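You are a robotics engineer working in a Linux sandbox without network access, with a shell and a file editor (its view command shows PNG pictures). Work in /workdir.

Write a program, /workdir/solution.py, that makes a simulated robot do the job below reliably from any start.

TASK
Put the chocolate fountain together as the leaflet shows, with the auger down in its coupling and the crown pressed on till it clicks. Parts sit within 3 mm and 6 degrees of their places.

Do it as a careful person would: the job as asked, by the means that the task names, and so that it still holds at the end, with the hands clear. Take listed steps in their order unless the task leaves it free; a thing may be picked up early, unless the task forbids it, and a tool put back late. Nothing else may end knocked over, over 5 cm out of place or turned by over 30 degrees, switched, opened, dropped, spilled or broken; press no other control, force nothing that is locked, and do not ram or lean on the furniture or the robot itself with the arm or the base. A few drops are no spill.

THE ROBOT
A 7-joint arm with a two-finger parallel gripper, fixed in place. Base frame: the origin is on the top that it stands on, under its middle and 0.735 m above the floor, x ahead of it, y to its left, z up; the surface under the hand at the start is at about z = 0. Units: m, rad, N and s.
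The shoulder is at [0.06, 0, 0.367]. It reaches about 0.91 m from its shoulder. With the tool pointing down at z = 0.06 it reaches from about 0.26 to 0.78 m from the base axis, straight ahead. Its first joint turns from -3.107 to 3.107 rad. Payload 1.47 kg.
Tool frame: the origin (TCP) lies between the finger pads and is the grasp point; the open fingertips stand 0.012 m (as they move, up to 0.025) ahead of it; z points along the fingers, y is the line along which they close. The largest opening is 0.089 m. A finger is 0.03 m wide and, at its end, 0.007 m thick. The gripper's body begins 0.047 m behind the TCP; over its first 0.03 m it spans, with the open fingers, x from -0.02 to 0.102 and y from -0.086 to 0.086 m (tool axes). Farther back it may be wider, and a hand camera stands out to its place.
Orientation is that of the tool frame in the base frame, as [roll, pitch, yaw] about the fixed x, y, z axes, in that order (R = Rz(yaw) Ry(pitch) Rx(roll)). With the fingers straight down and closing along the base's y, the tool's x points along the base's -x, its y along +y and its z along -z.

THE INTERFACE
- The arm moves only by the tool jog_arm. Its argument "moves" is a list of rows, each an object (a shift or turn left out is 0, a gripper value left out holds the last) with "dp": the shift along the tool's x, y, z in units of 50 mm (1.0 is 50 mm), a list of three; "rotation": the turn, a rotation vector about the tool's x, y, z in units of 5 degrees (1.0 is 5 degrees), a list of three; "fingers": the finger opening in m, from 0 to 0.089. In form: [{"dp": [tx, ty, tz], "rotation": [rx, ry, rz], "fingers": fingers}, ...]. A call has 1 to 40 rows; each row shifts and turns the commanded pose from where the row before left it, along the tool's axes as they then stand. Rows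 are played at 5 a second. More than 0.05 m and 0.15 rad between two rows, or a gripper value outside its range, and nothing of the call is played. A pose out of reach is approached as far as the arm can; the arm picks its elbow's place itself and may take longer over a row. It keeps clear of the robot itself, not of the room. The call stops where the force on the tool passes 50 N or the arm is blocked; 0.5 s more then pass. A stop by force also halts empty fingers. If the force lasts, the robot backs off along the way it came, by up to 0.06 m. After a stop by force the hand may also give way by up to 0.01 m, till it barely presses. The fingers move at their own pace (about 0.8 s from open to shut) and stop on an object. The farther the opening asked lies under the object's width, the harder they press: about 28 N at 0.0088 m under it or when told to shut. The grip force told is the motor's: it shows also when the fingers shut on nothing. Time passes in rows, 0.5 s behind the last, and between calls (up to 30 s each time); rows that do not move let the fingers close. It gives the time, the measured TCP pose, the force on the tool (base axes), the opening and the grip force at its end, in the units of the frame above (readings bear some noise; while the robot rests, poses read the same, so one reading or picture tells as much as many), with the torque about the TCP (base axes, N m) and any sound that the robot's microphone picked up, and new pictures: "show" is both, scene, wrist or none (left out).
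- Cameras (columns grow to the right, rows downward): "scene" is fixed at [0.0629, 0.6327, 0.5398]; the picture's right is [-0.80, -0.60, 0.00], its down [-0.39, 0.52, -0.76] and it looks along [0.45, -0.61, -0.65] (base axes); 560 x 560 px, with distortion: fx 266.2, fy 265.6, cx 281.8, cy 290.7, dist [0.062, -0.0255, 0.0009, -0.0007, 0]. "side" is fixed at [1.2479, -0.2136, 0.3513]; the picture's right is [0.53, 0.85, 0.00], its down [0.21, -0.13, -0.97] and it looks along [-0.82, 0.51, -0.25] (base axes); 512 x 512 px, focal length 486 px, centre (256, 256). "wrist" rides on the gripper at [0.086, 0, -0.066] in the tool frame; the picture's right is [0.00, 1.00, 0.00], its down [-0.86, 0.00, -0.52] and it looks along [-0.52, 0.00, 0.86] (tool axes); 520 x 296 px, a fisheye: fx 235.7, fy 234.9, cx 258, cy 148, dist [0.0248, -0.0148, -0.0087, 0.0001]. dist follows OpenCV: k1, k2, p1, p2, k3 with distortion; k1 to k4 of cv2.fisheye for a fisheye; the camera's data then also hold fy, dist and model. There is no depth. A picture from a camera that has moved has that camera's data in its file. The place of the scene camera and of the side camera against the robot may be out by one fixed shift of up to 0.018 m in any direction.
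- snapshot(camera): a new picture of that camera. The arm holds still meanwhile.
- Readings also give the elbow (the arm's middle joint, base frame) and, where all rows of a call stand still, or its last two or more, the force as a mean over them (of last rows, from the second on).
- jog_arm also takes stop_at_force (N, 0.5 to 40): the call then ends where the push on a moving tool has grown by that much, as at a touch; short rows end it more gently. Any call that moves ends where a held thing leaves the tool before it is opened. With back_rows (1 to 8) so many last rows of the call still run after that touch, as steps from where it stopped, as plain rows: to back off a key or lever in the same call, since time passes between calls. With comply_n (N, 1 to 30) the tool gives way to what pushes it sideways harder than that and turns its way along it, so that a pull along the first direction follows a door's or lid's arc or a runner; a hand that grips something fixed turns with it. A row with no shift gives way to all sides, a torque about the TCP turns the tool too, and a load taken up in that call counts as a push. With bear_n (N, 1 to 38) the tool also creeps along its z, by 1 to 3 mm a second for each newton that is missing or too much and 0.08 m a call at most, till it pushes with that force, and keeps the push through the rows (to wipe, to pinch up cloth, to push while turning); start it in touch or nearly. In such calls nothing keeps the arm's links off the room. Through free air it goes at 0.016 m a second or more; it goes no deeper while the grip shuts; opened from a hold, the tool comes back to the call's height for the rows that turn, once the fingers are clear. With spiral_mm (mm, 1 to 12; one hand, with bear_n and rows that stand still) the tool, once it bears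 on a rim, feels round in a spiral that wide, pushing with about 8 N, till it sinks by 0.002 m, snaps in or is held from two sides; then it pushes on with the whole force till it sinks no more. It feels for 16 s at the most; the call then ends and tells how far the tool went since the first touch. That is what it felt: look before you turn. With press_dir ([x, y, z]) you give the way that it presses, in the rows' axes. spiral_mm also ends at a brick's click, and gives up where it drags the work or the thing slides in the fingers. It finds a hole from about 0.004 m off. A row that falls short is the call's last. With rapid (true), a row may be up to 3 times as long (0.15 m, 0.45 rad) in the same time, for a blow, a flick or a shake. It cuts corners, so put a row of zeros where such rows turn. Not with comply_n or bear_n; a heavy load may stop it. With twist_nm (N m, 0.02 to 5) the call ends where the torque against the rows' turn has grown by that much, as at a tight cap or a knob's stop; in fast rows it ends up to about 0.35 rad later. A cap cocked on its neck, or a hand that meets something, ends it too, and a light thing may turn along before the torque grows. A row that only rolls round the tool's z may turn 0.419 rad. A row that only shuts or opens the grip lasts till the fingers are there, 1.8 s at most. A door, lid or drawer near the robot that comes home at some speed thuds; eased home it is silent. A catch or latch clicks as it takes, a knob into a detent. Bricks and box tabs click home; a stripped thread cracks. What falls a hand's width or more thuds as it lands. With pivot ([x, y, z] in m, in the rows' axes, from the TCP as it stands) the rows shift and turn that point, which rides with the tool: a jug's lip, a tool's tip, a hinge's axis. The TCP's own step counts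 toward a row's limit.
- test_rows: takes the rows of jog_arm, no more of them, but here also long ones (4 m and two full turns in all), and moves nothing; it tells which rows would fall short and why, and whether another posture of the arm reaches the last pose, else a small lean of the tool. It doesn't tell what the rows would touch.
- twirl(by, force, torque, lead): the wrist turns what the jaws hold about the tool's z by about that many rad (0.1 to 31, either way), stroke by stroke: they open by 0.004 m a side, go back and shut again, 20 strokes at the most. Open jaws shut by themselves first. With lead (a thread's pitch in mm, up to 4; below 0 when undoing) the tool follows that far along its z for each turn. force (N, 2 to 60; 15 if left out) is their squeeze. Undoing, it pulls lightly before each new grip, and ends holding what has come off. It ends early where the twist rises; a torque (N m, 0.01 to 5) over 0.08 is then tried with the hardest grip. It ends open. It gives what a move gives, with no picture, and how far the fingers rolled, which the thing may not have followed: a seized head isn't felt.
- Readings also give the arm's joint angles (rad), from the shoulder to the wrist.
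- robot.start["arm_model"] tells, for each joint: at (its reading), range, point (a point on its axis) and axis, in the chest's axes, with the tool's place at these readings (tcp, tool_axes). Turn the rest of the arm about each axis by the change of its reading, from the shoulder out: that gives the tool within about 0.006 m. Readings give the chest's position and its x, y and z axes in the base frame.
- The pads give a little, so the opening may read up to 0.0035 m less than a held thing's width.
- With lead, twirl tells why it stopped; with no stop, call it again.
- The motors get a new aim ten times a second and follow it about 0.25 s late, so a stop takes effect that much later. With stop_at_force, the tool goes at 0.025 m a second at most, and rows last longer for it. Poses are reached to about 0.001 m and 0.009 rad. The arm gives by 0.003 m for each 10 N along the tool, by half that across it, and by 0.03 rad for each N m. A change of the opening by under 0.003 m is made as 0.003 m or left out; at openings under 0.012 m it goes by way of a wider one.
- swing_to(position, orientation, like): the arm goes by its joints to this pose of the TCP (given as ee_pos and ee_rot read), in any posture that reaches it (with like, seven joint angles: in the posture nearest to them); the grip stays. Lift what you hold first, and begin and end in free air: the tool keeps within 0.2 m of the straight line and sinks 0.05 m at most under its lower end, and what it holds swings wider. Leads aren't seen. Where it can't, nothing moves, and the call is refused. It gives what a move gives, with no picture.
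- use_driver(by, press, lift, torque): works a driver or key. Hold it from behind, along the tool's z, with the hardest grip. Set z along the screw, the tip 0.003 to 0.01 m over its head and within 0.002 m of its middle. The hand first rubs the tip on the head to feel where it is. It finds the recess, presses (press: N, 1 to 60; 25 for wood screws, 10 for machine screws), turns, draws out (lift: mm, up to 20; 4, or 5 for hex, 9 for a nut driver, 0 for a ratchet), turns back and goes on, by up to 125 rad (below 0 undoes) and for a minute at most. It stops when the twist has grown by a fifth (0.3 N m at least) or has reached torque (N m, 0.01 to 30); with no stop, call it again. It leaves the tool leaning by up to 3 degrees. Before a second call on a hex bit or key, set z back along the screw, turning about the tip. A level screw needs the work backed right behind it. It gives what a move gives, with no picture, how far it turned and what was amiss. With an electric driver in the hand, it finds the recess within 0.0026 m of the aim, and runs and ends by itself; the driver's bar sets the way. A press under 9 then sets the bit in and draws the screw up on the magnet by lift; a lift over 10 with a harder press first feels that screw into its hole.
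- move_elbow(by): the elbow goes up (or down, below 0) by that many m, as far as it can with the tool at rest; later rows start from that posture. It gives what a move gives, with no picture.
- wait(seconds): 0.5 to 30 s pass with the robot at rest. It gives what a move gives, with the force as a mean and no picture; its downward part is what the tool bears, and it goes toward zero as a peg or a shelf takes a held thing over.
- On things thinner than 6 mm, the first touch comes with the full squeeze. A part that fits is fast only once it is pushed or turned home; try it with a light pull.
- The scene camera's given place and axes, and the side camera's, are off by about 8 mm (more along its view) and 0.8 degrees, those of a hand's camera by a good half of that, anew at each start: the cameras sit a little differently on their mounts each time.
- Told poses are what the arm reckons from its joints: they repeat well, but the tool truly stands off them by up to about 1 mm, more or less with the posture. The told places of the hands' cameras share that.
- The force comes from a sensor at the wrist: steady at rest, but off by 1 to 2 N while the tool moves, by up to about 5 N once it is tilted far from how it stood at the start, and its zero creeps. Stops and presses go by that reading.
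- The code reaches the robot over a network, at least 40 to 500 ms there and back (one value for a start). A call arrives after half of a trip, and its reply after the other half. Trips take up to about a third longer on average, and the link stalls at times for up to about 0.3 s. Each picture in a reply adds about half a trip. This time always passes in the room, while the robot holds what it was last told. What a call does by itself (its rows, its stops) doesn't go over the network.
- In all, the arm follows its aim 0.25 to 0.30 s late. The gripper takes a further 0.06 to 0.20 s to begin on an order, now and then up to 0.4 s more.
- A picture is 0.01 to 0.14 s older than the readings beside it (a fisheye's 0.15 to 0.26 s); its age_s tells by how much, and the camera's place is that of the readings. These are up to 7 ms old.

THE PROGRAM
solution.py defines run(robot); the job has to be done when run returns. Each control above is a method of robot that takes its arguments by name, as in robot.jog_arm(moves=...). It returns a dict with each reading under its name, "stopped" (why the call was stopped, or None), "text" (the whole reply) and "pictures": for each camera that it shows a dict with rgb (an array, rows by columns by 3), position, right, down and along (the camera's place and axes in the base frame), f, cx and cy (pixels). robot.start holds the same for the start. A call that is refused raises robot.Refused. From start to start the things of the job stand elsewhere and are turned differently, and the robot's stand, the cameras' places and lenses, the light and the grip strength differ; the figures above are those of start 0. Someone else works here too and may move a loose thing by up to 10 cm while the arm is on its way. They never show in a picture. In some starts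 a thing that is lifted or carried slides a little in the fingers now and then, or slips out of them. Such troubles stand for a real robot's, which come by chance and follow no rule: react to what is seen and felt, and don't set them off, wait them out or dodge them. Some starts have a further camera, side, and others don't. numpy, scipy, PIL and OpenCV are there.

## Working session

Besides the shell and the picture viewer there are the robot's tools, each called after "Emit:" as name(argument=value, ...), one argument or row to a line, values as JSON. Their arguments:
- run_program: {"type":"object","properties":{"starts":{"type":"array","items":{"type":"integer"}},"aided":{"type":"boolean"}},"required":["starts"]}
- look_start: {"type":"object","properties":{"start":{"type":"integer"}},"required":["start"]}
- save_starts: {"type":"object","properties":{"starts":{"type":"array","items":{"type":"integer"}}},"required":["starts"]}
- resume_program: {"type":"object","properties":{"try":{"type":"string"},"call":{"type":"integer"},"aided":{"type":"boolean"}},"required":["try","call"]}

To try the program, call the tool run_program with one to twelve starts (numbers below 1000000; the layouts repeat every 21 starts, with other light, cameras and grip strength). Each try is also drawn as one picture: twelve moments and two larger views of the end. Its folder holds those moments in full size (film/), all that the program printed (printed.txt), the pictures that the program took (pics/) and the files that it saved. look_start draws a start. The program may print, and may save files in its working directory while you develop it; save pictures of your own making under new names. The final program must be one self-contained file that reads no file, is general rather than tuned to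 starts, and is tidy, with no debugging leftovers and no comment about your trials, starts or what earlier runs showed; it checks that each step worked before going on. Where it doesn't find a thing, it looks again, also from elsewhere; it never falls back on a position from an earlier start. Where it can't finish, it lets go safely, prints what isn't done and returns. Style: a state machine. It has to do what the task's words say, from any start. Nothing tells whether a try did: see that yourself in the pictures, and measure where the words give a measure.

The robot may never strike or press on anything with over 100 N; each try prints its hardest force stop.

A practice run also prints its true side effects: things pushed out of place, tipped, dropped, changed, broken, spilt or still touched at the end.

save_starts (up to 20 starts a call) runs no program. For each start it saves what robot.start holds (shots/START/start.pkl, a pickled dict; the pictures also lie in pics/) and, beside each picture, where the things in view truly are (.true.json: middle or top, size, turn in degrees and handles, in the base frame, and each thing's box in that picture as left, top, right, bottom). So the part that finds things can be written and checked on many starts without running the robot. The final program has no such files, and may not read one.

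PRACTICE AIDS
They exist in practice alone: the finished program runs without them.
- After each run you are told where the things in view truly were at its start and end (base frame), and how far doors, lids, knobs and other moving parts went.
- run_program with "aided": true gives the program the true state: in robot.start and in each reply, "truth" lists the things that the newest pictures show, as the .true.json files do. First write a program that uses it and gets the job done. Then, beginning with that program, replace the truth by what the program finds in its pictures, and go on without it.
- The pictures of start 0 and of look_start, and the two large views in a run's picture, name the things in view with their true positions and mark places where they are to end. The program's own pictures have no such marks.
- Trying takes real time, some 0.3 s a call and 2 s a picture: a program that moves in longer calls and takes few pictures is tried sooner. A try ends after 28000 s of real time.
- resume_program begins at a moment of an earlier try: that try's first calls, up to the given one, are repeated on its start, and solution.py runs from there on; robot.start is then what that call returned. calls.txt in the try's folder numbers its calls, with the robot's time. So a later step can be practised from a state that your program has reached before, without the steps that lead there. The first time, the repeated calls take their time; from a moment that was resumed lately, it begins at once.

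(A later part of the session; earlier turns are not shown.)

```bash
cd /workdir && cat src/15_vision.py
```

```text
# ---------------------------------------------------------------- seeing

# Middle and spread of each colour in log(red / green), log(blue / green) and log(green).
COLOURS = {"maroon": ((0.68, -0.38, 3.6), (0.17, 0.17, 0.8)), "red": ((1.2, -0.17, 3.5), (0.35, 0.3, 1.0)),
           "cream": ((0.09, -0.23, 5.1), (0.14, 0.16, 0.6)), "black": ((-0.05, -0.12, 2.8), (0.25, 0.25, 0.9)),
           "steel": ((0.1, -0.18, 4.6), (0.16, 0.2, 1.0)), "teal": ((-0.52, -0.14, 4.1), (0.22, 0.22, 1.0)),
           "dark": ((-0.12, -0.08, 2.3), (0.4, 0.3, 1.0)), "grey": ((0.1, -0.15, 4.0), (0.2, 0.25, 3.0)),
           "pale": ((0.04, -0.09, 5.0), (0.17, 0.2, 1.0))}
GOOD_MATCH, CLEAR_MATCH, SURE_MATCH, MATCH_NOISE = 0.3, 0.42, 0.5, 0.08
# How far a fit may shift a body along x, y and z (m) and tilt it two ways (rad).
STANDING, ASKEW = (0.005, 0.005, 1e-6, 1e-6, 1e-6), (0.004, 0.004, 0.004, 0.08, 0.08)
# How far the camera's shift (m), its turn and the joints' readings (rad) may be off.
MOUNT_DOUBTS = np.array([0.005, 0.005, 0.012] + [0.01] * 3 + [0.003] * 7)


class View:
    """A picture of the wrist camera and the place from which it was taken."""

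    def __init__(self, picture, arm, mount, tint):
        self.image = cv2.GaussianBlur(picture["rgb"].astype(np.float32), (0, 0), 0.7) * np.float32(tint)
        self.told_eye = np.array(picture["position"])
        self.told_frame = Rotation.from_matrix(np.column_stack([picture[k] for k in ("right", "down", "along")]))
        self.focal, self.middle = np.array([picture["f"], picture["fy"]]), np.array([picture["cx"], picture["cy"]])
        self.lens = np.r_[picture["dist"][::-1], 1.0]
        self.place, self.axes, self.gap = arm.place, arm.axes, arm.gap
        self.joint_axes = arm.chain.forward(arm.joints)[3][0]
        self.remount(mount)

    def remount(self, mount):
        """Corrects the told place by a shift and a turn in the camera's axes, and by an error in each joint."""
        slant = turn(mount[6:] @ self.joint_axes)
        self.eye = self.place + slant @ (self.told_eye + self.told_frame.apply(mount[:3]) - self.place)
        self.frame = slant @ self.told_frame.as_matrix() @ turn(mount[3:6])

    def balance(self):
        """Takes out most of the light's colour cast, going by the teal trays, and returns the gains for that."""
        redness, blueness, brightness = np.moveaxis(shades(cv2.GaussianBlur(self.image, (0, 0), 1.3)), -1, 0)
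        tray = (redness < -0.15) & (brightness > 3.2)
        if tray.mean() < 0.01:
            return np.ones(3)
        teal = COLOURS["teal"][0]
        gains = np.exp(0.7 * np.array([teal[0] - np.median(redness[tray]), 0, teal[1] - np.median(blueness[tray])]))
        self.image *= gains
        return gains

    def project(self, points):
        ray = (points - self.eye) @ self.frame
        off_axis = np.hypot(ray[..., 0], ray[..., 1]) + 1e-12
        angle = np.minimum(np.arctan2(off_axis, ray[..., 2]), 1.25)
        return ray[..., :2] * (angle * np.polyval(self.lens, angle ** 2) / off_axis)[..., None] * self.focal + self.middle

    def sample(self, pixels):
        return cv2.remap(self.image, pixels.astype(np.float32), None, cv2.INTER_CUBIC, borderMode=cv2.BORDER_REPLICATE)

    def pixel_size(self, point):
        return np.linalg.norm(point - self.eye) / self.focal[0]

    def shows(self, points, others=()):
        """Which points lie in the picture and behind neither the fingers nor the other bodies."""
        off = np.abs(self.project(points) - self.middle)
        seen = (np.hypot(off[..., 0], off[..., 1]) < 240) & (off[..., 1] < self.middle[1] - 5)
        eye, points_in_tool = (self.eye - self.place) @ self.axes, (points - self.place) @ self.axes
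        for x in (-0.017, 0.0, 0.017):
            share = (eye[0] - x) / np.maximum(eye[0] - points_in_tool[..., 0], 1e-6)
            crossing = eye + share[..., None] * (points_in_tool - eye)
            back, out = fingertip(self.gap) + 0.002 - crossing[..., 2], np.abs(crossing[..., 1]) - self.gap / 2
            thickness = 0.012 + 0.3 * back + 0.05 * (back > 0.04)
            seen &= ~((share < 1) & (back > 0) & (out > -0.0015) & (out < thickness))
        for body in others:
            seen &= ~body.hides(self.eye, points.reshape(-1, 3)).reshape(seen.shape)
        return seen

    def flatten(self, middle, count, pitch):
        """A level square around a point, as seen from above: its colours, and where it shows."""
        steps = np.arange(-count, count + 1) * pitch
        points = middle + np.stack([*np.meshgrid(steps, steps), np.zeros((len(steps),) * 2)], -1)
        return self.sample(self.project(points)), self.shows(points)


def shades(colours):
    red, green, blue = np.moveaxis(np.log(np.maximum(colours, 0) + 5), -1, 0)
    return np.stack([red - green, blue - green, green], -1)


def likeness(colours, name):
    middle, spread = COLOURS[name]
    return np.exp(-0.5 * (((shades(colours) - middle) / spread) ** 2).sum(-1))


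def grain(across, along, colours):
    """The way of an edge as a doubled angle, of size 1 at a clear edge, from two slopes of the colours."""
    slope = across + 1j * along
    return (slope ** 2).sum(-1) / ((np.abs(slope) ** 2).sum(-1) + (2.0 + 0.03 * colours.mean(-1)) ** 2)


def grain_of(colours):
    return grain(*np.gradient(colours, axis=(1, 0)), colours)


def candidates(view, shape, middle, reach, most=4):
    """The places near `middle` at which an upright shape agrees best with the picture."""
    pitch = max(view.pixel_size(middle + shape.height * UP), reach / 200)
    count = int(reach / pitch) + 1
    body = Body(shape, middle)
    in_sight = ~body.hides(view.eye, body.placed(shape.points))
    rings = [(r, z) for number, (r, z, kind) in enumerate(shape.rings)
             if kind != NEAR_STEP and in_sight[shape.ring_of == number].mean() > 0.3]
    terms = [(None, 2 / len(rings), r, z) for r, z in rings] + list(shape.paint)
    score = np.zeros((2 * count + 1,) * 2)
    for colour, weight, radius, z in terms:
        margin = int(radius / pitch) + 2
        colours, seen = view.flatten(middle + z * UP, count + margin, pitch)
        sign = (likeness(colours, colour) if colour else grain_of(colours)) * seen
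        for angle in around(32):
            column, row = margin + np.round(level(angle)[:2] * radius / pitch).astype(int)
            patch = sign[row:row + len(score), column:column + len(score)]
            score += weight / 32 * (patch if colour else (patch * np.exp(-2j * angle)).real)
    rows, columns = np.nonzero(score == cv2.dilate(score, np.ones((9, 9))))
    best = np.argsort(-score[rows, columns])[:most]
    return [middle + pitch * np.array([columns[k] - count, rows[k] - count, 0]) for k in best]


def edge_offsets(view, pixels, normals, kinds, window):
    """How far along each normal the likeliest edge lies, in pixels, and how clear it is."""
    steps = np.arange(-window - 1.75, window + 1.76, 0.25)
    colours = view.sample(pixels[:, None] + steps[:, None] * normals[:, None])
    grey = colours.mean(2)
    strength = np.where(kinds[:, None] == FAR_RIDGE, (2 * grey[:, 6:-6] - grey[:, 12:] - grey[:, :-12]) / 2,
                        np.linalg.norm(colours[:, 8:-4] - colours[:, 4:-8], axis=2))
    inner, steps = strength[:, 1:-1], steps[7:-7]
    peaks = inner * ((inner >= strength[:, 2:]) & (inner > strength[:, :-2]))
    best = np.argmax(peaks * np.exp(-(steps / window) ** 2), axis=1)
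    peak = np.maximum(peaks[np.arange(len(best)), best], 0)
    return steps[best], peak ** 2 / (peak ** 2 + (3.0 + 0.04 * grey.mean(1)) ** 2)


def play_of(body):
    return np.array(ASKEW if body.askew else STANDING)


def fit(view, guess, play=None, others=(), window=3.0, start=(0, 0, 0)):
    """Shifts and tilts a body, within its play, till its marks lie on the picture's edges."""
    shape, frame, play = guess.shape, guess.frame, play_of(guess) if play is None else np.array(play)
    pivot, marks = guess.top, guess.marks(view.eye)

    def moved(change, points):
        return pivot + change[:3] + (guess.foot + points @ frame.T - pivot) @ turn(frame[:, :2] @ change[3:]).T

    change, body = np.r_[start, 0.0, 0.0], guess
    for reach in (window, (window + 1.5) / 2, 1.5, 1.0, None):
        foot, above = moved(change, np.array([0 * UP, UP]))
        body = Body(shape, foot, above - foot, askew=guess.askew)
        seen = marks[view.shows(moved(change, marks[:, :3]), [body, *others])]
        if len(seen) < 14:
            return body
        points, kinds = seen[:, :3], seen[:, 6]
        pixels = view.project(moved(change, points))
        tangents = view.project(moved(change, points + 1e-4 * seen[:, 3:6])) - pixels
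        tangents /= np.linalg.norm(tangents, axis=1, keepdims=True)
        normals = tangents[:, ::-1] * [1, -1]
        offsets, clear = edge_offsets(view, pixels, normals, kinds, reach or 1.5)
        if reach is None:
            body.match = float(np.mean(clear * np.exp(-(offsets / 0.8) ** 2)))
            return body
        slopes = np.column_stack([((view.project(moved(change + 1e-5 * unit, points)) - pixels) * normals).sum(1) / 1e-5
                                  for unit in np.eye(5)]) * play
        step = np.zeros(5)
        for _ in range(4):
            weights = clear / (1 + ((offsets - slopes @ step) / (0.4 * reach)) ** 2)
            step = np.linalg.solve(slopes.T @ (weights[:, None] * slopes) + np.eye(5),
                                   slopes.T @ (weights * offsets) - change / play)
        change = change + step * play


def best_of(bodies):
    return max(bodies, key=lambda body: body.match)


def refit(view, guess, others=()):
    """The best of the fits that begin at a body's place and a little way around it."""
    starts = [0 * UP] + [0.004 * level(angle) for angle in around(6)]
    return best_of(fit(view, guess, others=others, start=start + z * UP)
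                   for start in starts for z in ((-0.006, 0, 0.006) if guess.askew else (0,)))


def painted(view, body, paint=None):
    """How well the colours on and around a body are those of its shape (or of `paint`), from 0 to 1.

    From near by, on the fountain and when it is askew, only the body's own colour counts.
    """
    agreement, plain = 1.0, body.foot[2] > 0.05 or body.askew or np.linalg.norm(body.top - view.eye) < 0.19
    for colour, sign, radius, z in paint or body.shape.paint[:1 if plain else None]:
        points = body.placed(np.array([radius * level(angle) + z * UP for angle in around(24)]))
        seen = view.shows(points)
        like = likeness(view.sample(view.project(points)[None])[0], colour)[seen]
        share = (like if sign > 0 else 1 - like).sum() / max(seen.sum(), 8)
        agreement *= min(1.0, share / (0.33 if sign > 0 else 0.6)) ** 2
    return agreement


def in_line(view, point, others):
    """Whether a point lies on one line of sight with the top of another body, which may look the same."""
    sights = [other.top - view.eye for other in others]
    return any(angle_between(point - view.eye, sight) * np.linalg.norm(sight) < 0.012 for sight in sights)


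def steep(view, point, others=()):
    """Whether the picture shows a point by itself, and from high enough to measure it."""
    return (view.shows(point[None], others)[0] and not in_line(view, point, others)
            and angle_between(view.eye - point, UP) < np.radians(55))


def spot(view, shape, middle, reach, others=(), most=3, may_lean=False):
    """The standing shape that matches one picture best near `middle`."""
    bodies = [fit(view, Body(shape, foot), others=others) for foot in candidates(view, shape, middle, reach, most)]
    if may_lean:
        bodies = [leaning(view, body) for body in bodies]
    for body in bodies:
        body.match *= np.exp(-may_lean * flat_distance(body.foot, middle) / 0.05)
        body.match *= painted(view, body) * (shape in FOUNTAINS or not in_line(view, body.top, others))
    return best_of(bodies)


def leaning(view, auger):
    """The auger with its head kept and its lean measured, from where its pale flights end over the tray."""
    length, radius, steps = 0.118, 0.0117, np.arange(-0.25, 0.251, 0.006)
    ups = auger.up + np.stack([*np.meshgrid(steps, steps), np.zeros((len(steps),) * 2)], -1).reshape(-1, 3)
    ups /= np.linalg.norm(ups, axis=1, keepdims=True)
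    ends = auger.top - length * ups
    facing = np.cross(ups, np.cross(view.eye - ends, ups))
    off_axis = np.linalg.norm(facing, axis=1)
    facing /= off_axis[:, None] + 1e-9
    arc = np.radians(np.arange(-75, 76, 15))[:, None]
    ways = np.cos(arc) * facing[:, None] + np.sin(arc) * np.cross(ups, facing)[:, None]
    inside, outside, spine = (likeness(view.sample(view.project(points)), "steel") ** 0.25 for points in (
        ends[:, None] + (radius - 0.0015) * ways, ends[:, None] + (radius + 0.0015) * ways,
        auger.top - np.linspace(0.03, length, 6)[:, None] * ups[:, None] + 0.006 * facing[:, None]))
    seen = view.shows(ends[:, None] + radius * ways)
    scores = ((inside - outside) * seen).sum(1) / np.maximum(seen.sum(1), 6) * spine.min(1)
    scores *= np.minimum(1, off_axis / 0.025)
    up = ups[scores.argmax()]
    if scores.max() < 0.25 or angle_between(up, auger.up) < np.radians(1.7):
        return auger
    return Body(auger.shape, auger.top - auger.shape.height * up, up, auger.match)


def find(views, shape, middle, reach, taken=()):
    """The upright shape on which the pictures agree, off the places that are taken, or None."""
    best = None
    for view in views:
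        for foot in candidates(view, shape, middle, reach, 8):
            body = fit(view, Body(shape, foot))
            if not steep(view, body.top, taken) or body.match * painted(view, body) < GOOD_MATCH or any(
                    flat_distance(body.foot, other.foot) < max(shape.radius, other.shape.radius) for other in taken):
                continue
            fits = [(other, fit(other, body)) for other in views if steep(other, body.top, taken)]
            scores = [again.match * painted(other, again) * (flat_distance(again.foot, body.foot) < 0.006)
                      for other, again in fits]
            agreed = Body(shape, np.median([again.foot for _, again in fits], 0), match=sum(scores) / (len(fits) + 0.5))
            if len(fits) > 1 and agreed.match > GOOD_MATCH and (best is None or agreed.match > best.match):
                best = agreed
    return best


def askew_candidates(views, shape, middle, reach, heights, leaflet):
    """For each tilt, the place near `middle` and before the leaflet at which a shape agrees best with the pictures.

    Its lowest point lies between the two heights. A rod that does not stand on the table lies flat there.
    """
    pitch, size = np.array([0.003, 0.003, 0.006]), np.hypot(shape.radius, shape.height / 2)
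    corner = at_height(middle - reach, heights[0])
    cells = np.ceil(np.array([2 * reach, 2 * reach, heights[1] - heights[0]]) / pitch).astype(int)
    margin = (size / pitch).astype(int) + 2
    grid = corner + pitch * (np.moveaxis(np.indices(cells + 2 * margin), 0, -1) - margin * [1, 1, 0])
    behind = (corner + pitch * np.moveaxis(np.indices(cells), 0, -1) - leaflet[0]) @ leaflet[1] > 0
    volumes = []
    for view in views:
        edges, pixels = grain_of(view.image), view.project(grid).reshape(len(grid), -1, 2).astype(np.float32)
        blur = 0.0018 / view.pixel_size(at_height(middle, np.mean(heights)))
        volumes.append([cv2.remap(cv2.GaussianBlur(layer, (0, 0), blur), pixels, None, cv2.INTER_LINEAR)
                        .reshape(grid.shape[:3]) for layer in (edges.real, edges.imag)])
    tilts = (0, 185) if not shape.is_rod else (70, 105) if heights[0] < 0.05 else (0, 105)
    for tilt in np.arange(*np.radians(tilts), 0.2):
        for heading in around(1 + int(2 * np.pi * abs(np.sin(tilt)) / min(0.3, 0.011 / size))):
            body = Body(shape, at_height(middle, 0), np.cos(tilt) * UP + np.sin(tilt) * level(heading), askew=True)
            body.foot += at_height(middle - body.centre, np.mean(heights) - body.lowest)
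            origin, score = at_height(middle, np.mean(heights)), -np.float32(behind)
            for view, (real, imaginary) in zip(views, volumes):
                marks = body.marks(view.eye)
                marks = marks[~body.hides(view.eye, body.placed(marks[:, :3]))][::1 + len(marks) // 70]
                points = body.placed(marks[:, :3])
                tangents = view.project(body.placed(marks[:, :3] + 1e-4 * marks[:, 3:6])) - view.project(points)
                ways = -np.exp(2j * np.arctan2(tangents[:, 1], tangents[:, 0])) / max(len(marks), 30) / len(views)
                for way, cell in zip(ways.tolist(), np.round((points - origin) / pitch).astype(int) + margin * [1, 1, 0]):
                    box = tuple(map(slice, cell, cell + cells))
                    score += way.real * real[box] + way.imag * imaginary[box]
            cell = np.unravel_index(score.argmax(), cells)
            body.foot, body.match = body.foot - origin + corner + pitch * cell, score[cell]
            yield body


def settle(views, body):
    """Fits a body with all its play to several pictures in turn, and keeps it from sinking into the table."""
    body = Body(body.shape, body.foot, body.up, askew=True)
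    for window in (4, 2.5, 1.5):
        for view in views:
            body = fit(view, body, window=window)
            body.foot = body.foot - min(0.0, body.lowest) * UP
    body.match = np.mean([fit(view, body, play_of(body) / 8, window=1.5).match * painted(view, body) for view in views])
    return body


def find_askew(views, shape, middle, reach, heights, taken, leaflet):
    """The likeliest poses, at different places, of a shape that lies or leans near `middle`, off those that are taken."""
    guesses = sorted(askew_candidates(views, shape, middle, reach, heights, leaflet), key=lambda body: -body.match)
    found = []
    for body in sorted((settle(views, guess) for guess in guesses[:30]), key=lambda body: -body.match):
        if (body.match > GOOD_MATCH and all(np.linalg.norm(body.top - other.top) > 0.015 for other in taken)
                and all(flat_distance(body.centre, other.centre) > 0.04 for other in found)):
            found.append(body)
    return found[:3]


def find_leaflet(view, base):
    """A point on the foot edge of the leaflet that stands by the base and the way to its back, or None."""
    count, pitch = 110, 0.004
    colours, seen = view.flatten(at_height(base, 0), count, pitch)
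    paper = likeness(colours, "pale") > 0.3
    depths, widths = np.arange(10, 95), np.arange(-40, 41)
    best = 0.68, None
    for angle in around(240):
        spots = depths[:, None, None] * level(angle)[:2] + widths[:, None] * level(angle + np.pi / 2)[:2]
        columns, rows = np.moveaxis(np.round(spots).astype(int) + count, -1, 0)
        share = (paper & seen)[rows, columns].sum(1) / np.maximum(seen[rows, columns].sum(1), 25)
        steps = np.correlate(share, np.r_[-np.ones(12), np.ones(12)] / 12, "valid")
        if steps.max() > best[0]:
            best = steps.max(), (at_height(base, 0) + depths[steps.argmax() + 11] * pitch * level(angle), level(angle))
    return best[1]


def square_turn(view, middle, radius, colour=None):
    """The turn of a square, from the ways of the edges (of one colour, if given) around a point."""
    count = max(20, int(radius / view.pixel_size(middle)))
    colours, seen = view.flatten(middle, count, radius / count)
    layers = cv2.GaussianBlur(likeness(colours, colour), (0, 0), 2)[..., None] if colour else colours
    slope = np.gradient(layers, axis=1) + 1j * np.gradient(layers, axis=0)
    within = (np.hypot(*np.mgrid[-count:count + 1, -count:count + 1]) < count) & seen
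    weights, ways = np.abs(slope[within]).ravel() ** 2, np.exp(4j * np.angle(slope[within])).ravel()
    way = np.angle(weights @ ways)
    for _ in range(3):
        way = np.angle((weights * np.exp(np.cos(np.angle(ways) - way))) @ ways)
    return way / 4


def calibrate(sightings, mount):
    """Finds how the camera sits and where the things stand, from (view, name, body) sightings from several places."""
    names = sorted({name for _, name, _ in sightings})
    places = [np.median([body.top[:2] for _, other, body in sightings if other == name], 0) for name in names]
    pixels = [view.project(body.top) for view, _, body in sightings]
    doubts = [np.hypot(0.3, 0.0004 / view.pixel_size(body.top)) for view, _, body in sightings]
    size = len(mount)

    def errors(x):
        for view in {view for view, _, _ in sightings}:
            view.remount(x[:size])
        tops = dict(zip(names, x[size:].reshape(-1, 2)))
        return np.concatenate([(view.project(np.r_[tops[name], body.top[2]]) - pixel) / doubt
                               for (view, name, body), pixel, doubt in zip(sightings, pixels, doubts)]
                              + [x[:size] / MOUNT_DOUBTS])

    x = np.r_[mount, np.ravel(places)]
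    for scale in (10.0, 1.5):
        x = least_squares(errors, x, loss="cauchy", f_scale=scale, x_scale=0.001).x
    return x[:size], dict(zip(names, x[size:].reshape(-1, 2)))
```

```bash
cd /workdir && cat src/20_arm.py
```

```text
# ---------------------------------------------------------------- the arm and the room

OPEN = 0.089
FELL_SHORT = "it fell short"
PAD_HALF_WIDTH = 0.015
CAMERA_IN_TOOL = np.array([0.086, 0.0, -0.066])
# Balls (x, y, z, radius in tool axes) that cover the gripper's body, its rear box and the camera.
HAND_BALLS = np.array(
    [(0, y, z, r) for y in (-0.027, 0, 0.027) for z, r in ((-0.069, 0.027), (-0.1, 0.031), (-0.135, 0.036))]
    + [(-0.045, y, z, 0.015) for y in (-0.009, 0.009) for z in (-0.089, -0.11)]
    + [(0.09, 0, -0.081, 0.022), (0.06, 0, -0.1, 0.009), (0, 0, -0.175, 0.04)])
NO_LOAD = np.zeros((0, 4))
PLATE = np.array([[-0.15, -0.128, 0.065], [0.137, 0.222, 0.103]])
ROBOT_POSTS = [(0.06, 0.0, 0.066, 0.0, 0.43), (-0.11, 0.18, 0.04, 0.0, 1.2)]


def fingertip(gap):
    """How far the fingertips stand ahead of the TCP; they swing forward as they close."""
    return 0.012 + np.sqrt(0.055 ** 2 - (0.0355 - (OPEN - gap) / 2) ** 2) - 0.042


def finger_balls(gap):
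    """Balls over both fingers, from their tips to their linkage."""
    finger = [(x, r, back, r) for x in (-0.011, 0, 0.011) for back, r in ((0.003, 0.004), (0.014, 0.004), (0.03, 0.005))]
    finger += [(0, 0.005, 0.047, 0.012), (0, 0.024, 0.064, 0.014)]
    return np.array([(x, side * (gap / 2 + out), fingertip(gap) - back, r)
                     for side in (-1, 1) for x, out, back, r in finger])


class Chain:
    """Kinematics of the arm for many postures at once."""

    def __init__(self, start):
        model, chest = start["arm_model"], np.array(start["chest position"])
        self.zero = np.array(model["at"])
        self.low, self.high = np.array(model["range"]).T
        self.low[5] = 0.05  # The wrist always bends the same way, so that no move has to flip it.
        self.points = np.array(model["point"]) + chest
        self.axes = np.array(model["axis"]) / np.linalg.norm(model["axis"], axis=1)[:, None]
        self.tcp = np.array(model["tcp"]) + chest
        self.tool = Rotation.from_matrix(np.array(model["tool_axes"]).T).as_matrix()
        self.shoulder = self.points[0]

    def forward(self, joints):
        """TCP, tool axes, joint points and joint axes of each posture."""
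        joints = np.atleast_2d(joints)
        rot, shift = np.tile(np.eye(3), (len(joints), 1, 1)), np.zeros((len(joints), 3))
        points, axes = [], []
        for point, axis, angle in zip(self.points, self.axes, (joints - self.zero).T):
            points.append(rot @ point + shift)
            axes.append(rot @ axis)
            rot = rot @ turn(np.outer(angle, axis))
            shift = points[-1] - rot @ point
        return rot @ self.tcp + shift, rot @ self.tool, np.stack(points, 1), np.stack(axes, 1)

    def solve(self, places, axes, seeds, rounds=30):
        """Postures near the seeds, with the third joint kept, and whether each reaches its pose."""
        joints = np.array(seeds, float)
        for _ in range(rounds):
            tcp, tool, points, joint_axes = self.forward(joints)
            error = np.hstack([places - tcp, 0.3 * turn_vector(axes @ tool.transpose(0, 2, 1))])
            columns = np.concatenate([np.cross(joint_axes, tcp[:, None] - points), 0.3 * joint_axes], 2)
            columns[:, 2] = 0
            normal = columns.transpose(0, 2, 1) @ columns + 5e-5 * np.eye(6)
            step = (columns @ np.linalg.solve(normal, error[..., None]))[..., 0]
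            step /= np.maximum(1, np.abs(step).max(1, keepdims=True) / 0.5)
            joints = np.clip(joints + step, self.low + 0.05, self.high - 0.05)
        return joints, np.linalg.norm(error, axis=1) < 5e-4

    def seeds(self, place):
        """Postures to start from: with the elbow up, and with the elbow out to either side."""
        way = bearing(place - self.shoulder)
        wrists = (0, 0.9, 0), (1.2, 0.9, 1), (-1.2, 0.9, -1), (0, 1.2, 2.4), (0, 1.2, -2.4)
        return ([(way, 0.4, 0, 1.8, *wrist) for wrist in wrists]
                + [(way - 0.9 * side, 0.9, side, 2.1, -side, 1.3, roll) for side in (-1, 1) for roll in (-2.3, 0, 2.3)])

    def strain(self, joints):
        """A cost that grows near the joints' limits and with a stretched elbow."""
        room = np.minimum(joints - self.low, self.high - joints).min(-1)
        return 4 * np.maximum(0, 0.4 - room) + 3 * np.maximum(0, 0.95 - joints[..., 3])

    @staticmethod
    def link_balls(tool, points, axes):
        """Balls over the wrist (the first three), the forearm and the elbow."""
        wrist, knee = points[:, 4], points[:, 6] - 0.097 * tool[:, :, 2]
        centres = [(knee + points[:, 6]) / 2, knee, wrist]
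        centres += [wrist - back * axes[:, 4] for back in (0.06, 0.12, 0.18, 0.24, 0.3)] + [points[:, 3]]
        return np.stack(centres, 1), np.array([0.042, 0.048, 0.065, 0.06, 0.052, 0.052, 0.055, 0.06, 0.075])


def post_gaps(centres, posts):
    """Distances from points to the nearest of some upright cylinders (x, y, radius, foot, top)."""
    if not posts:
        return np.full(centres.shape[:-1], 1.0)
    x, y, radius, foot, top = np.array(posts).T
    side = np.hypot(centres[..., :1] - x, centres[..., 1:2] - y) - radius
    above = np.maximum(centres[..., 2:] - top, foot - centres[..., 2:])
    outside = np.hypot(np.maximum(side, 0), np.maximum(above, 0))
    return (outside + np.minimum(np.maximum(side, above), 0)).min(-1)


def plate_gap(centres):
    """Distances from points to the plate that the robot stands on, which overhangs the table."""
    beyond = np.maximum(PLATE[0] - centres, centres - PLATE[1])
    return np.linalg.norm(np.maximum(beyond, 0), axis=-1) + np.minimum(beyond.max(-1), 0)


@dataclass
class Room:
    """What the arm has to keep clear of."""
    posts: list
    work: list
    leaflet: tuple = None

    def gaps(self, centres, with_work=True):
        gaps = post_gaps(centres, self.posts + (self.work if with_work else []))
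        gaps = np.minimum(gaps, plate_gap(centres))
        if self.leaflet is not None:
            foot, back = self.leaflet
            depth, z = (centres - foot) @ back, centres[..., 2]
            board = np.maximum(0.45 * z - 0.89 * depth, z - 0.275)
            gaps = np.minimum(gaps, np.minimum(board, 0.24 - depth))
        return gaps


@dataclass
class Plan:
    """A route of tool poses and the posture in which it begins."""
    cost: float
    route: list
    joints: np.ndarray


class Arm:
    """Moves the robot and plans clear ways for it."""

    def __init__(self, robot):
        self.robot, self.chain = robot, Chain(robot.start)
        self.load, self.sounds = NO_LOAD, []
        self.read(robot.start)
        self.aim = self.place, self.axes

    def read(self, reply):
        self.reply = reply
        self.place = np.array(reply["ee_pos"])
        self.axes = Rotation.from_euler("xyz", reply["ee_rot"]).as_matrix()
        self.joints = np.array(reply["joint angles"])
        self.gap = reply["finger_gap"]
        self.sounds += [reply["heard"]] if "heard" in reply else []

    # ---- planning

    def clearance(self, joints, room, gap=None, load=None, at_work=False):
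        """The least free room of each posture. At work, the hand may touch what it works on."""
        tcp, tool, points, axes = self.chain.forward(joints)
        links, link_radii = self.chain.link_balls(tool, points, axes)
        balls = np.vstack([HAND_BALLS, finger_balls(gap or self.gap), self.load if load is None else load])
        hand = tcp[:, None] + balls[:, :3] @ tool.transpose(0, 2, 1)
        lifted = len(HAND_BALLS) if at_work else len(balls)
        gaps = [room.gaps(links) - link_radii, links[..., 2] - link_radii,
                post_gaps(links[:, :3], ROBOT_POSTS) - link_radii[:3],
                post_gaps(links, ROBOT_POSTS[1:]) - link_radii,
                room.gaps(hand, not at_work) - balls[:, 3], post_gaps(hand, ROBOT_POSTS) - balls[:, 3],
                (hand[..., 2] - balls[:, 3] - TRAY_RIM)[:, :lifted]]
        return np.hstack(gaps).min(1)

    def plans(self, routes, room, costs=0.0, **hand):
        """The ways to follow one of the routes (lists of tool poses), best first.

        The hand's balls are a little generous: at work they may overlap a thing, as a last resort.
        """
        seeds = np.array([self.chain.seeds(route[0][0]) for route in routes])
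        which = np.repeat(np.arange(len(routes)), seeds.shape[1])
        joints = seeds.reshape(-1, 7)
        cost = np.broadcast_to(costs, len(routes))[which].astype(float)
        free, strain, first = np.ones(len(which)), np.zeros(len(which)), None
        for stage in range(len(routes[0])):
            places = np.array([routes[k][stage][0] for k in which])
            axes = np.array([routes[k][stage][1] for k in which])
            before = joints
            joints, good = self.chain.solve(places, axes, joints, 15 if stage else 35)
            free = np.minimum(free, self.clearance(joints, room, **hand))
            strain = np.maximum(strain, self.chain.strain(joints))
            if stage:
                good &= (free > -0.004) & (np.abs(joints - before).max(1) < 0.9)
            else:
                good &= free > 0.003
                first, cost = joints, cost + 40 * np.maximum(0, 0.015 - free)
            which, joints, cost, free, strain, first = (v[good] for v in (which, joints, cost, free, strain, first))
            if not len(which):
                return []
        cost += strain + 60 * np.maximum(0, 0.025 - free) + 600 * np.maximum(0, 0.004 - free)
        cost += 0.5 * np.abs(first[:, 2]) + 0.06 * np.abs(first - self.joints).sum(1)
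        plans = {}
        for k in np.argsort(cost):
            plans.setdefault((which[k], *np.round(first[k], 1)), Plan(cost[k], routes[which[k]], first[k]))
        return list(plans.values())

    def ladder(self, joints, room):
        """Postures that take the tool up step by step, aside where things or the arm's reach are in the way."""
        shifts = np.array([rise * UP + side * level(angle) for rise, side in ((0.05, 0.025), (0.05, 0.05), (0.03, 0.06))
                           for angle in around(10)] + [0.05 * UP])
        rungs = [joints]
        for _ in range(7):
            tcp, tool, _, _ = self.chain.forward(rungs[-1])
            seeds = np.tile(rungs[-1], (len(shifts), 1))
            found, good = self.chain.solve(tcp + shifts, np.repeat(tool, len(shifts), 0), seeds, 15)
            if not good.any():
                break
            free = np.minimum(self.clearance(found, room), self.clearance((found + seeds) / 2, room))
            cost = 100 * np.maximum(0, 0.03 - free) + self.chain.strain(found) + 0.5 * np.abs(found - seeds).max(1)
            cost += 3 * np.hypot(shifts[:, 0], shifts[:, 1]) - 15 * shifts[:, 2]
            rungs.append(found[good][cost[good].argmin()])
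        return rungs

    def way_to(self, goal, room):
        """Postures that lead to the goal, as low and as few as the things in the way allow."""
        ends = np.array([self.joints, goal])
        end_places, end_free = self.chain.forward(ends)[0], self.clearance(ends, room)

        def spare(start, end):
            joints = np.linspace(start, end, 3 + int(np.abs(end - start).max() / 0.05))
            from_ends = np.linalg.norm(self.chain.forward(joints)[0][:, None] - end_places, axis=2)
            return (self.clearance(joints, room) - np.minimum(0.025, (end_free - 0.002 + 0.2 * from_ends).min(1))).min()

        if spare(*ends) >= 0:
            return [goal]
        ups, downs = self.ladder(self.joints, room), self.ladder(goal, room)
        best = -1.0, None
        for i, j in sorted(np.ndindex(len(ups), len(downs)), key=sum):
            best = max(best, (spare(ups[i], downs[j]), ups[:i + 1] + downs[j::-1]), key=lambda entry: entry[0])
            if best[0] >= 0:
                break
        rungs, way, at = best[1], [], 0
        while at < len(rungs) - 1:
            ahead = next((k for k in range(len(rungs) - 1, at + 1, -1) if spare(rungs[at], rungs[k]) >= 0), at + 1)
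            if spare(rungs[at], rungs[ahead]) < -0.012:
                raise NoWay("there is no clear way for the arm")
            at = ahead
            way.append(rungs[at])
        return way

    # ---- moving

    def begin(self, plans, room):
        """Goes to the beginning of the first plan that the robot can carry out, and returns that plan."""
        for plan in plans[:8]:
            try:
                self.travel(plan.joints, room)
            except NoWay:
                continue
            if len(plan.route) == 1 or self.can_follow(plan.route[1:]):
                return plan
        raise NoWay("the arm has no posture for it")

    def travel(self, goal, room):
        """Swings to a posture, in legs short enough to stay on the checked way."""
        for corner in self.way_to(goal, room):
            start = self.joints
            tcp = self.chain.forward(np.linspace(start, corner, 9))[0]
            bow = np.linalg.norm(tcp - np.linspace(tcp[0], tcp[-1], 9), axis=1).max()
            sag = min(tcp[0, 2], tcp[-1, 2]) - tcp[:, 2].min()
            legs = 1 + int(np.sqrt(max(bow / 0.08, sag / 0.025)))
            for joints in np.linspace(start, corner, legs + 1)[1:]:
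                self.swing(joints)

    def swing(self, joints):
        tcp, tool, _, _ = self.chain.forward(joints)
        try:
            reply = self.robot.swing_to(position=tcp[0].tolist(), like=joints.tolist(),
                                        orientation=Rotation.from_matrix(tool[0]).as_euler("xyz").tolist())
        except self.robot.Refused as refusal:
            raise NoWay(f"the arm refused a swing: {refusal}") from None
        self.read(reply)
        self.aim = tcp[0], tool[0]
        if reply["stopped"]:
            self.aim = self.place, self.axes
            raise Trouble(f"a swing was stopped: {reply['stopped']}")

    @staticmethod
    def row(start, end):
        return {"dp": (start[1].T @ (end[0] - start[0]) / 0.05).tolist(),
                "rotation": (np.degrees(turn_vector(start[1].T @ end[1])) / 5).tolist()}

    def rows_to(self, place, axes, step):
        shift, spin = place - self.aim[0], turn_vector(self.aim[1].T @ axes)
        count = 1 + int(max(np.linalg.norm(shift) / step, np.linalg.norm(spin) / 0.1))
        poses = [(self.aim[0] + shift * s, self.aim[1] @ turn(spin * s)) for s in np.linspace(0, 1, count + 1)]
        return [self.row(a, b) for a, b in zip(poses, poses[1:])]

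    def can_follow(self, poses):
        """Asks the robot whether it could jog through these poses from here."""
        poses = [self.aim] + list(poses)
        reply = self.robot.test_rows(moves=[self.row(a, b) for a, b in zip(poses, poses[1:])])
        return "would fall short" not in reply

    def jog(self, rows, **options):
        self.read(self.robot.jog_arm(moves=rows, show="none", **options))
        return self.reply["stopped"]

    def move(self, place, axes=None, step=0.03, **options):
        """A straight move; returns why it was stopped, or None."""
        axes = self.aim[1] if axes is None else axes
        rows = self.rows_to(place, axes, max(step, np.linalg.norm(place - self.aim[0]) / 38))
        stopped = self.jog(rows, **options)
        if not stopped and np.linalg.norm(self.place - place) > 0.003:
            stopped = FELL_SHORT
        self.aim = (self.place, self.axes) if stopped else (np.array(place), axes)
        return stopped

    def go(self, place, axes=None, **options):
        """A straight move through free air. After a press, the first try may only take up the arm's give."""
        axes = self.aim[1] if axes is None else axes
        stopped = self.move(place, axes, **options)
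        if stopped == FELL_SHORT:
            stopped = self.move(place, axes, **options)
        if stopped:
            raise Trouble(f"a move was stopped: {stopped}")

    def shift(self, by, **options):
        return self.move(self.aim[0] + by, **options)

    def fingers(self, gap):
        self.jog([{"fingers": float(np.clip(gap, 0, OPEN))}] * 2)

    def rest(self, seconds=0.5):
        self.read(self.robot.wait(seconds=seconds))

    def bring(self, point, target, axes=None, within=0.0004, tries=3):
        """Brings a point that rides with the tool to a target, against the play of the joints."""
        axes = self.aim[1] if axes is None else axes
        self.go(target - axes @ point, axes, step=0.015)
        for _ in range(tries):
            error = target - self.place - self.axes @ point
            if np.hypot(error[0], error[1]) < within and abs(error[2]) < 0.001:
                break
            self.go(self.aim[0] + 0.7 * error)

    def bear(self, force, aside=0 * UP, **options):
        """Presses straight down with a force, while the tool shifts aside."""
        place, axes = self.aim
        rows = [self.row(self.aim, (place + aside / 3, axes))] * 3 + [{}] * 3
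        stopped = self.jog(rows, bear_n=force, press_dir=(axes.T @ -UP).tolist(), **options)
        self.aim = self.place, self.axes
        return stopped
```

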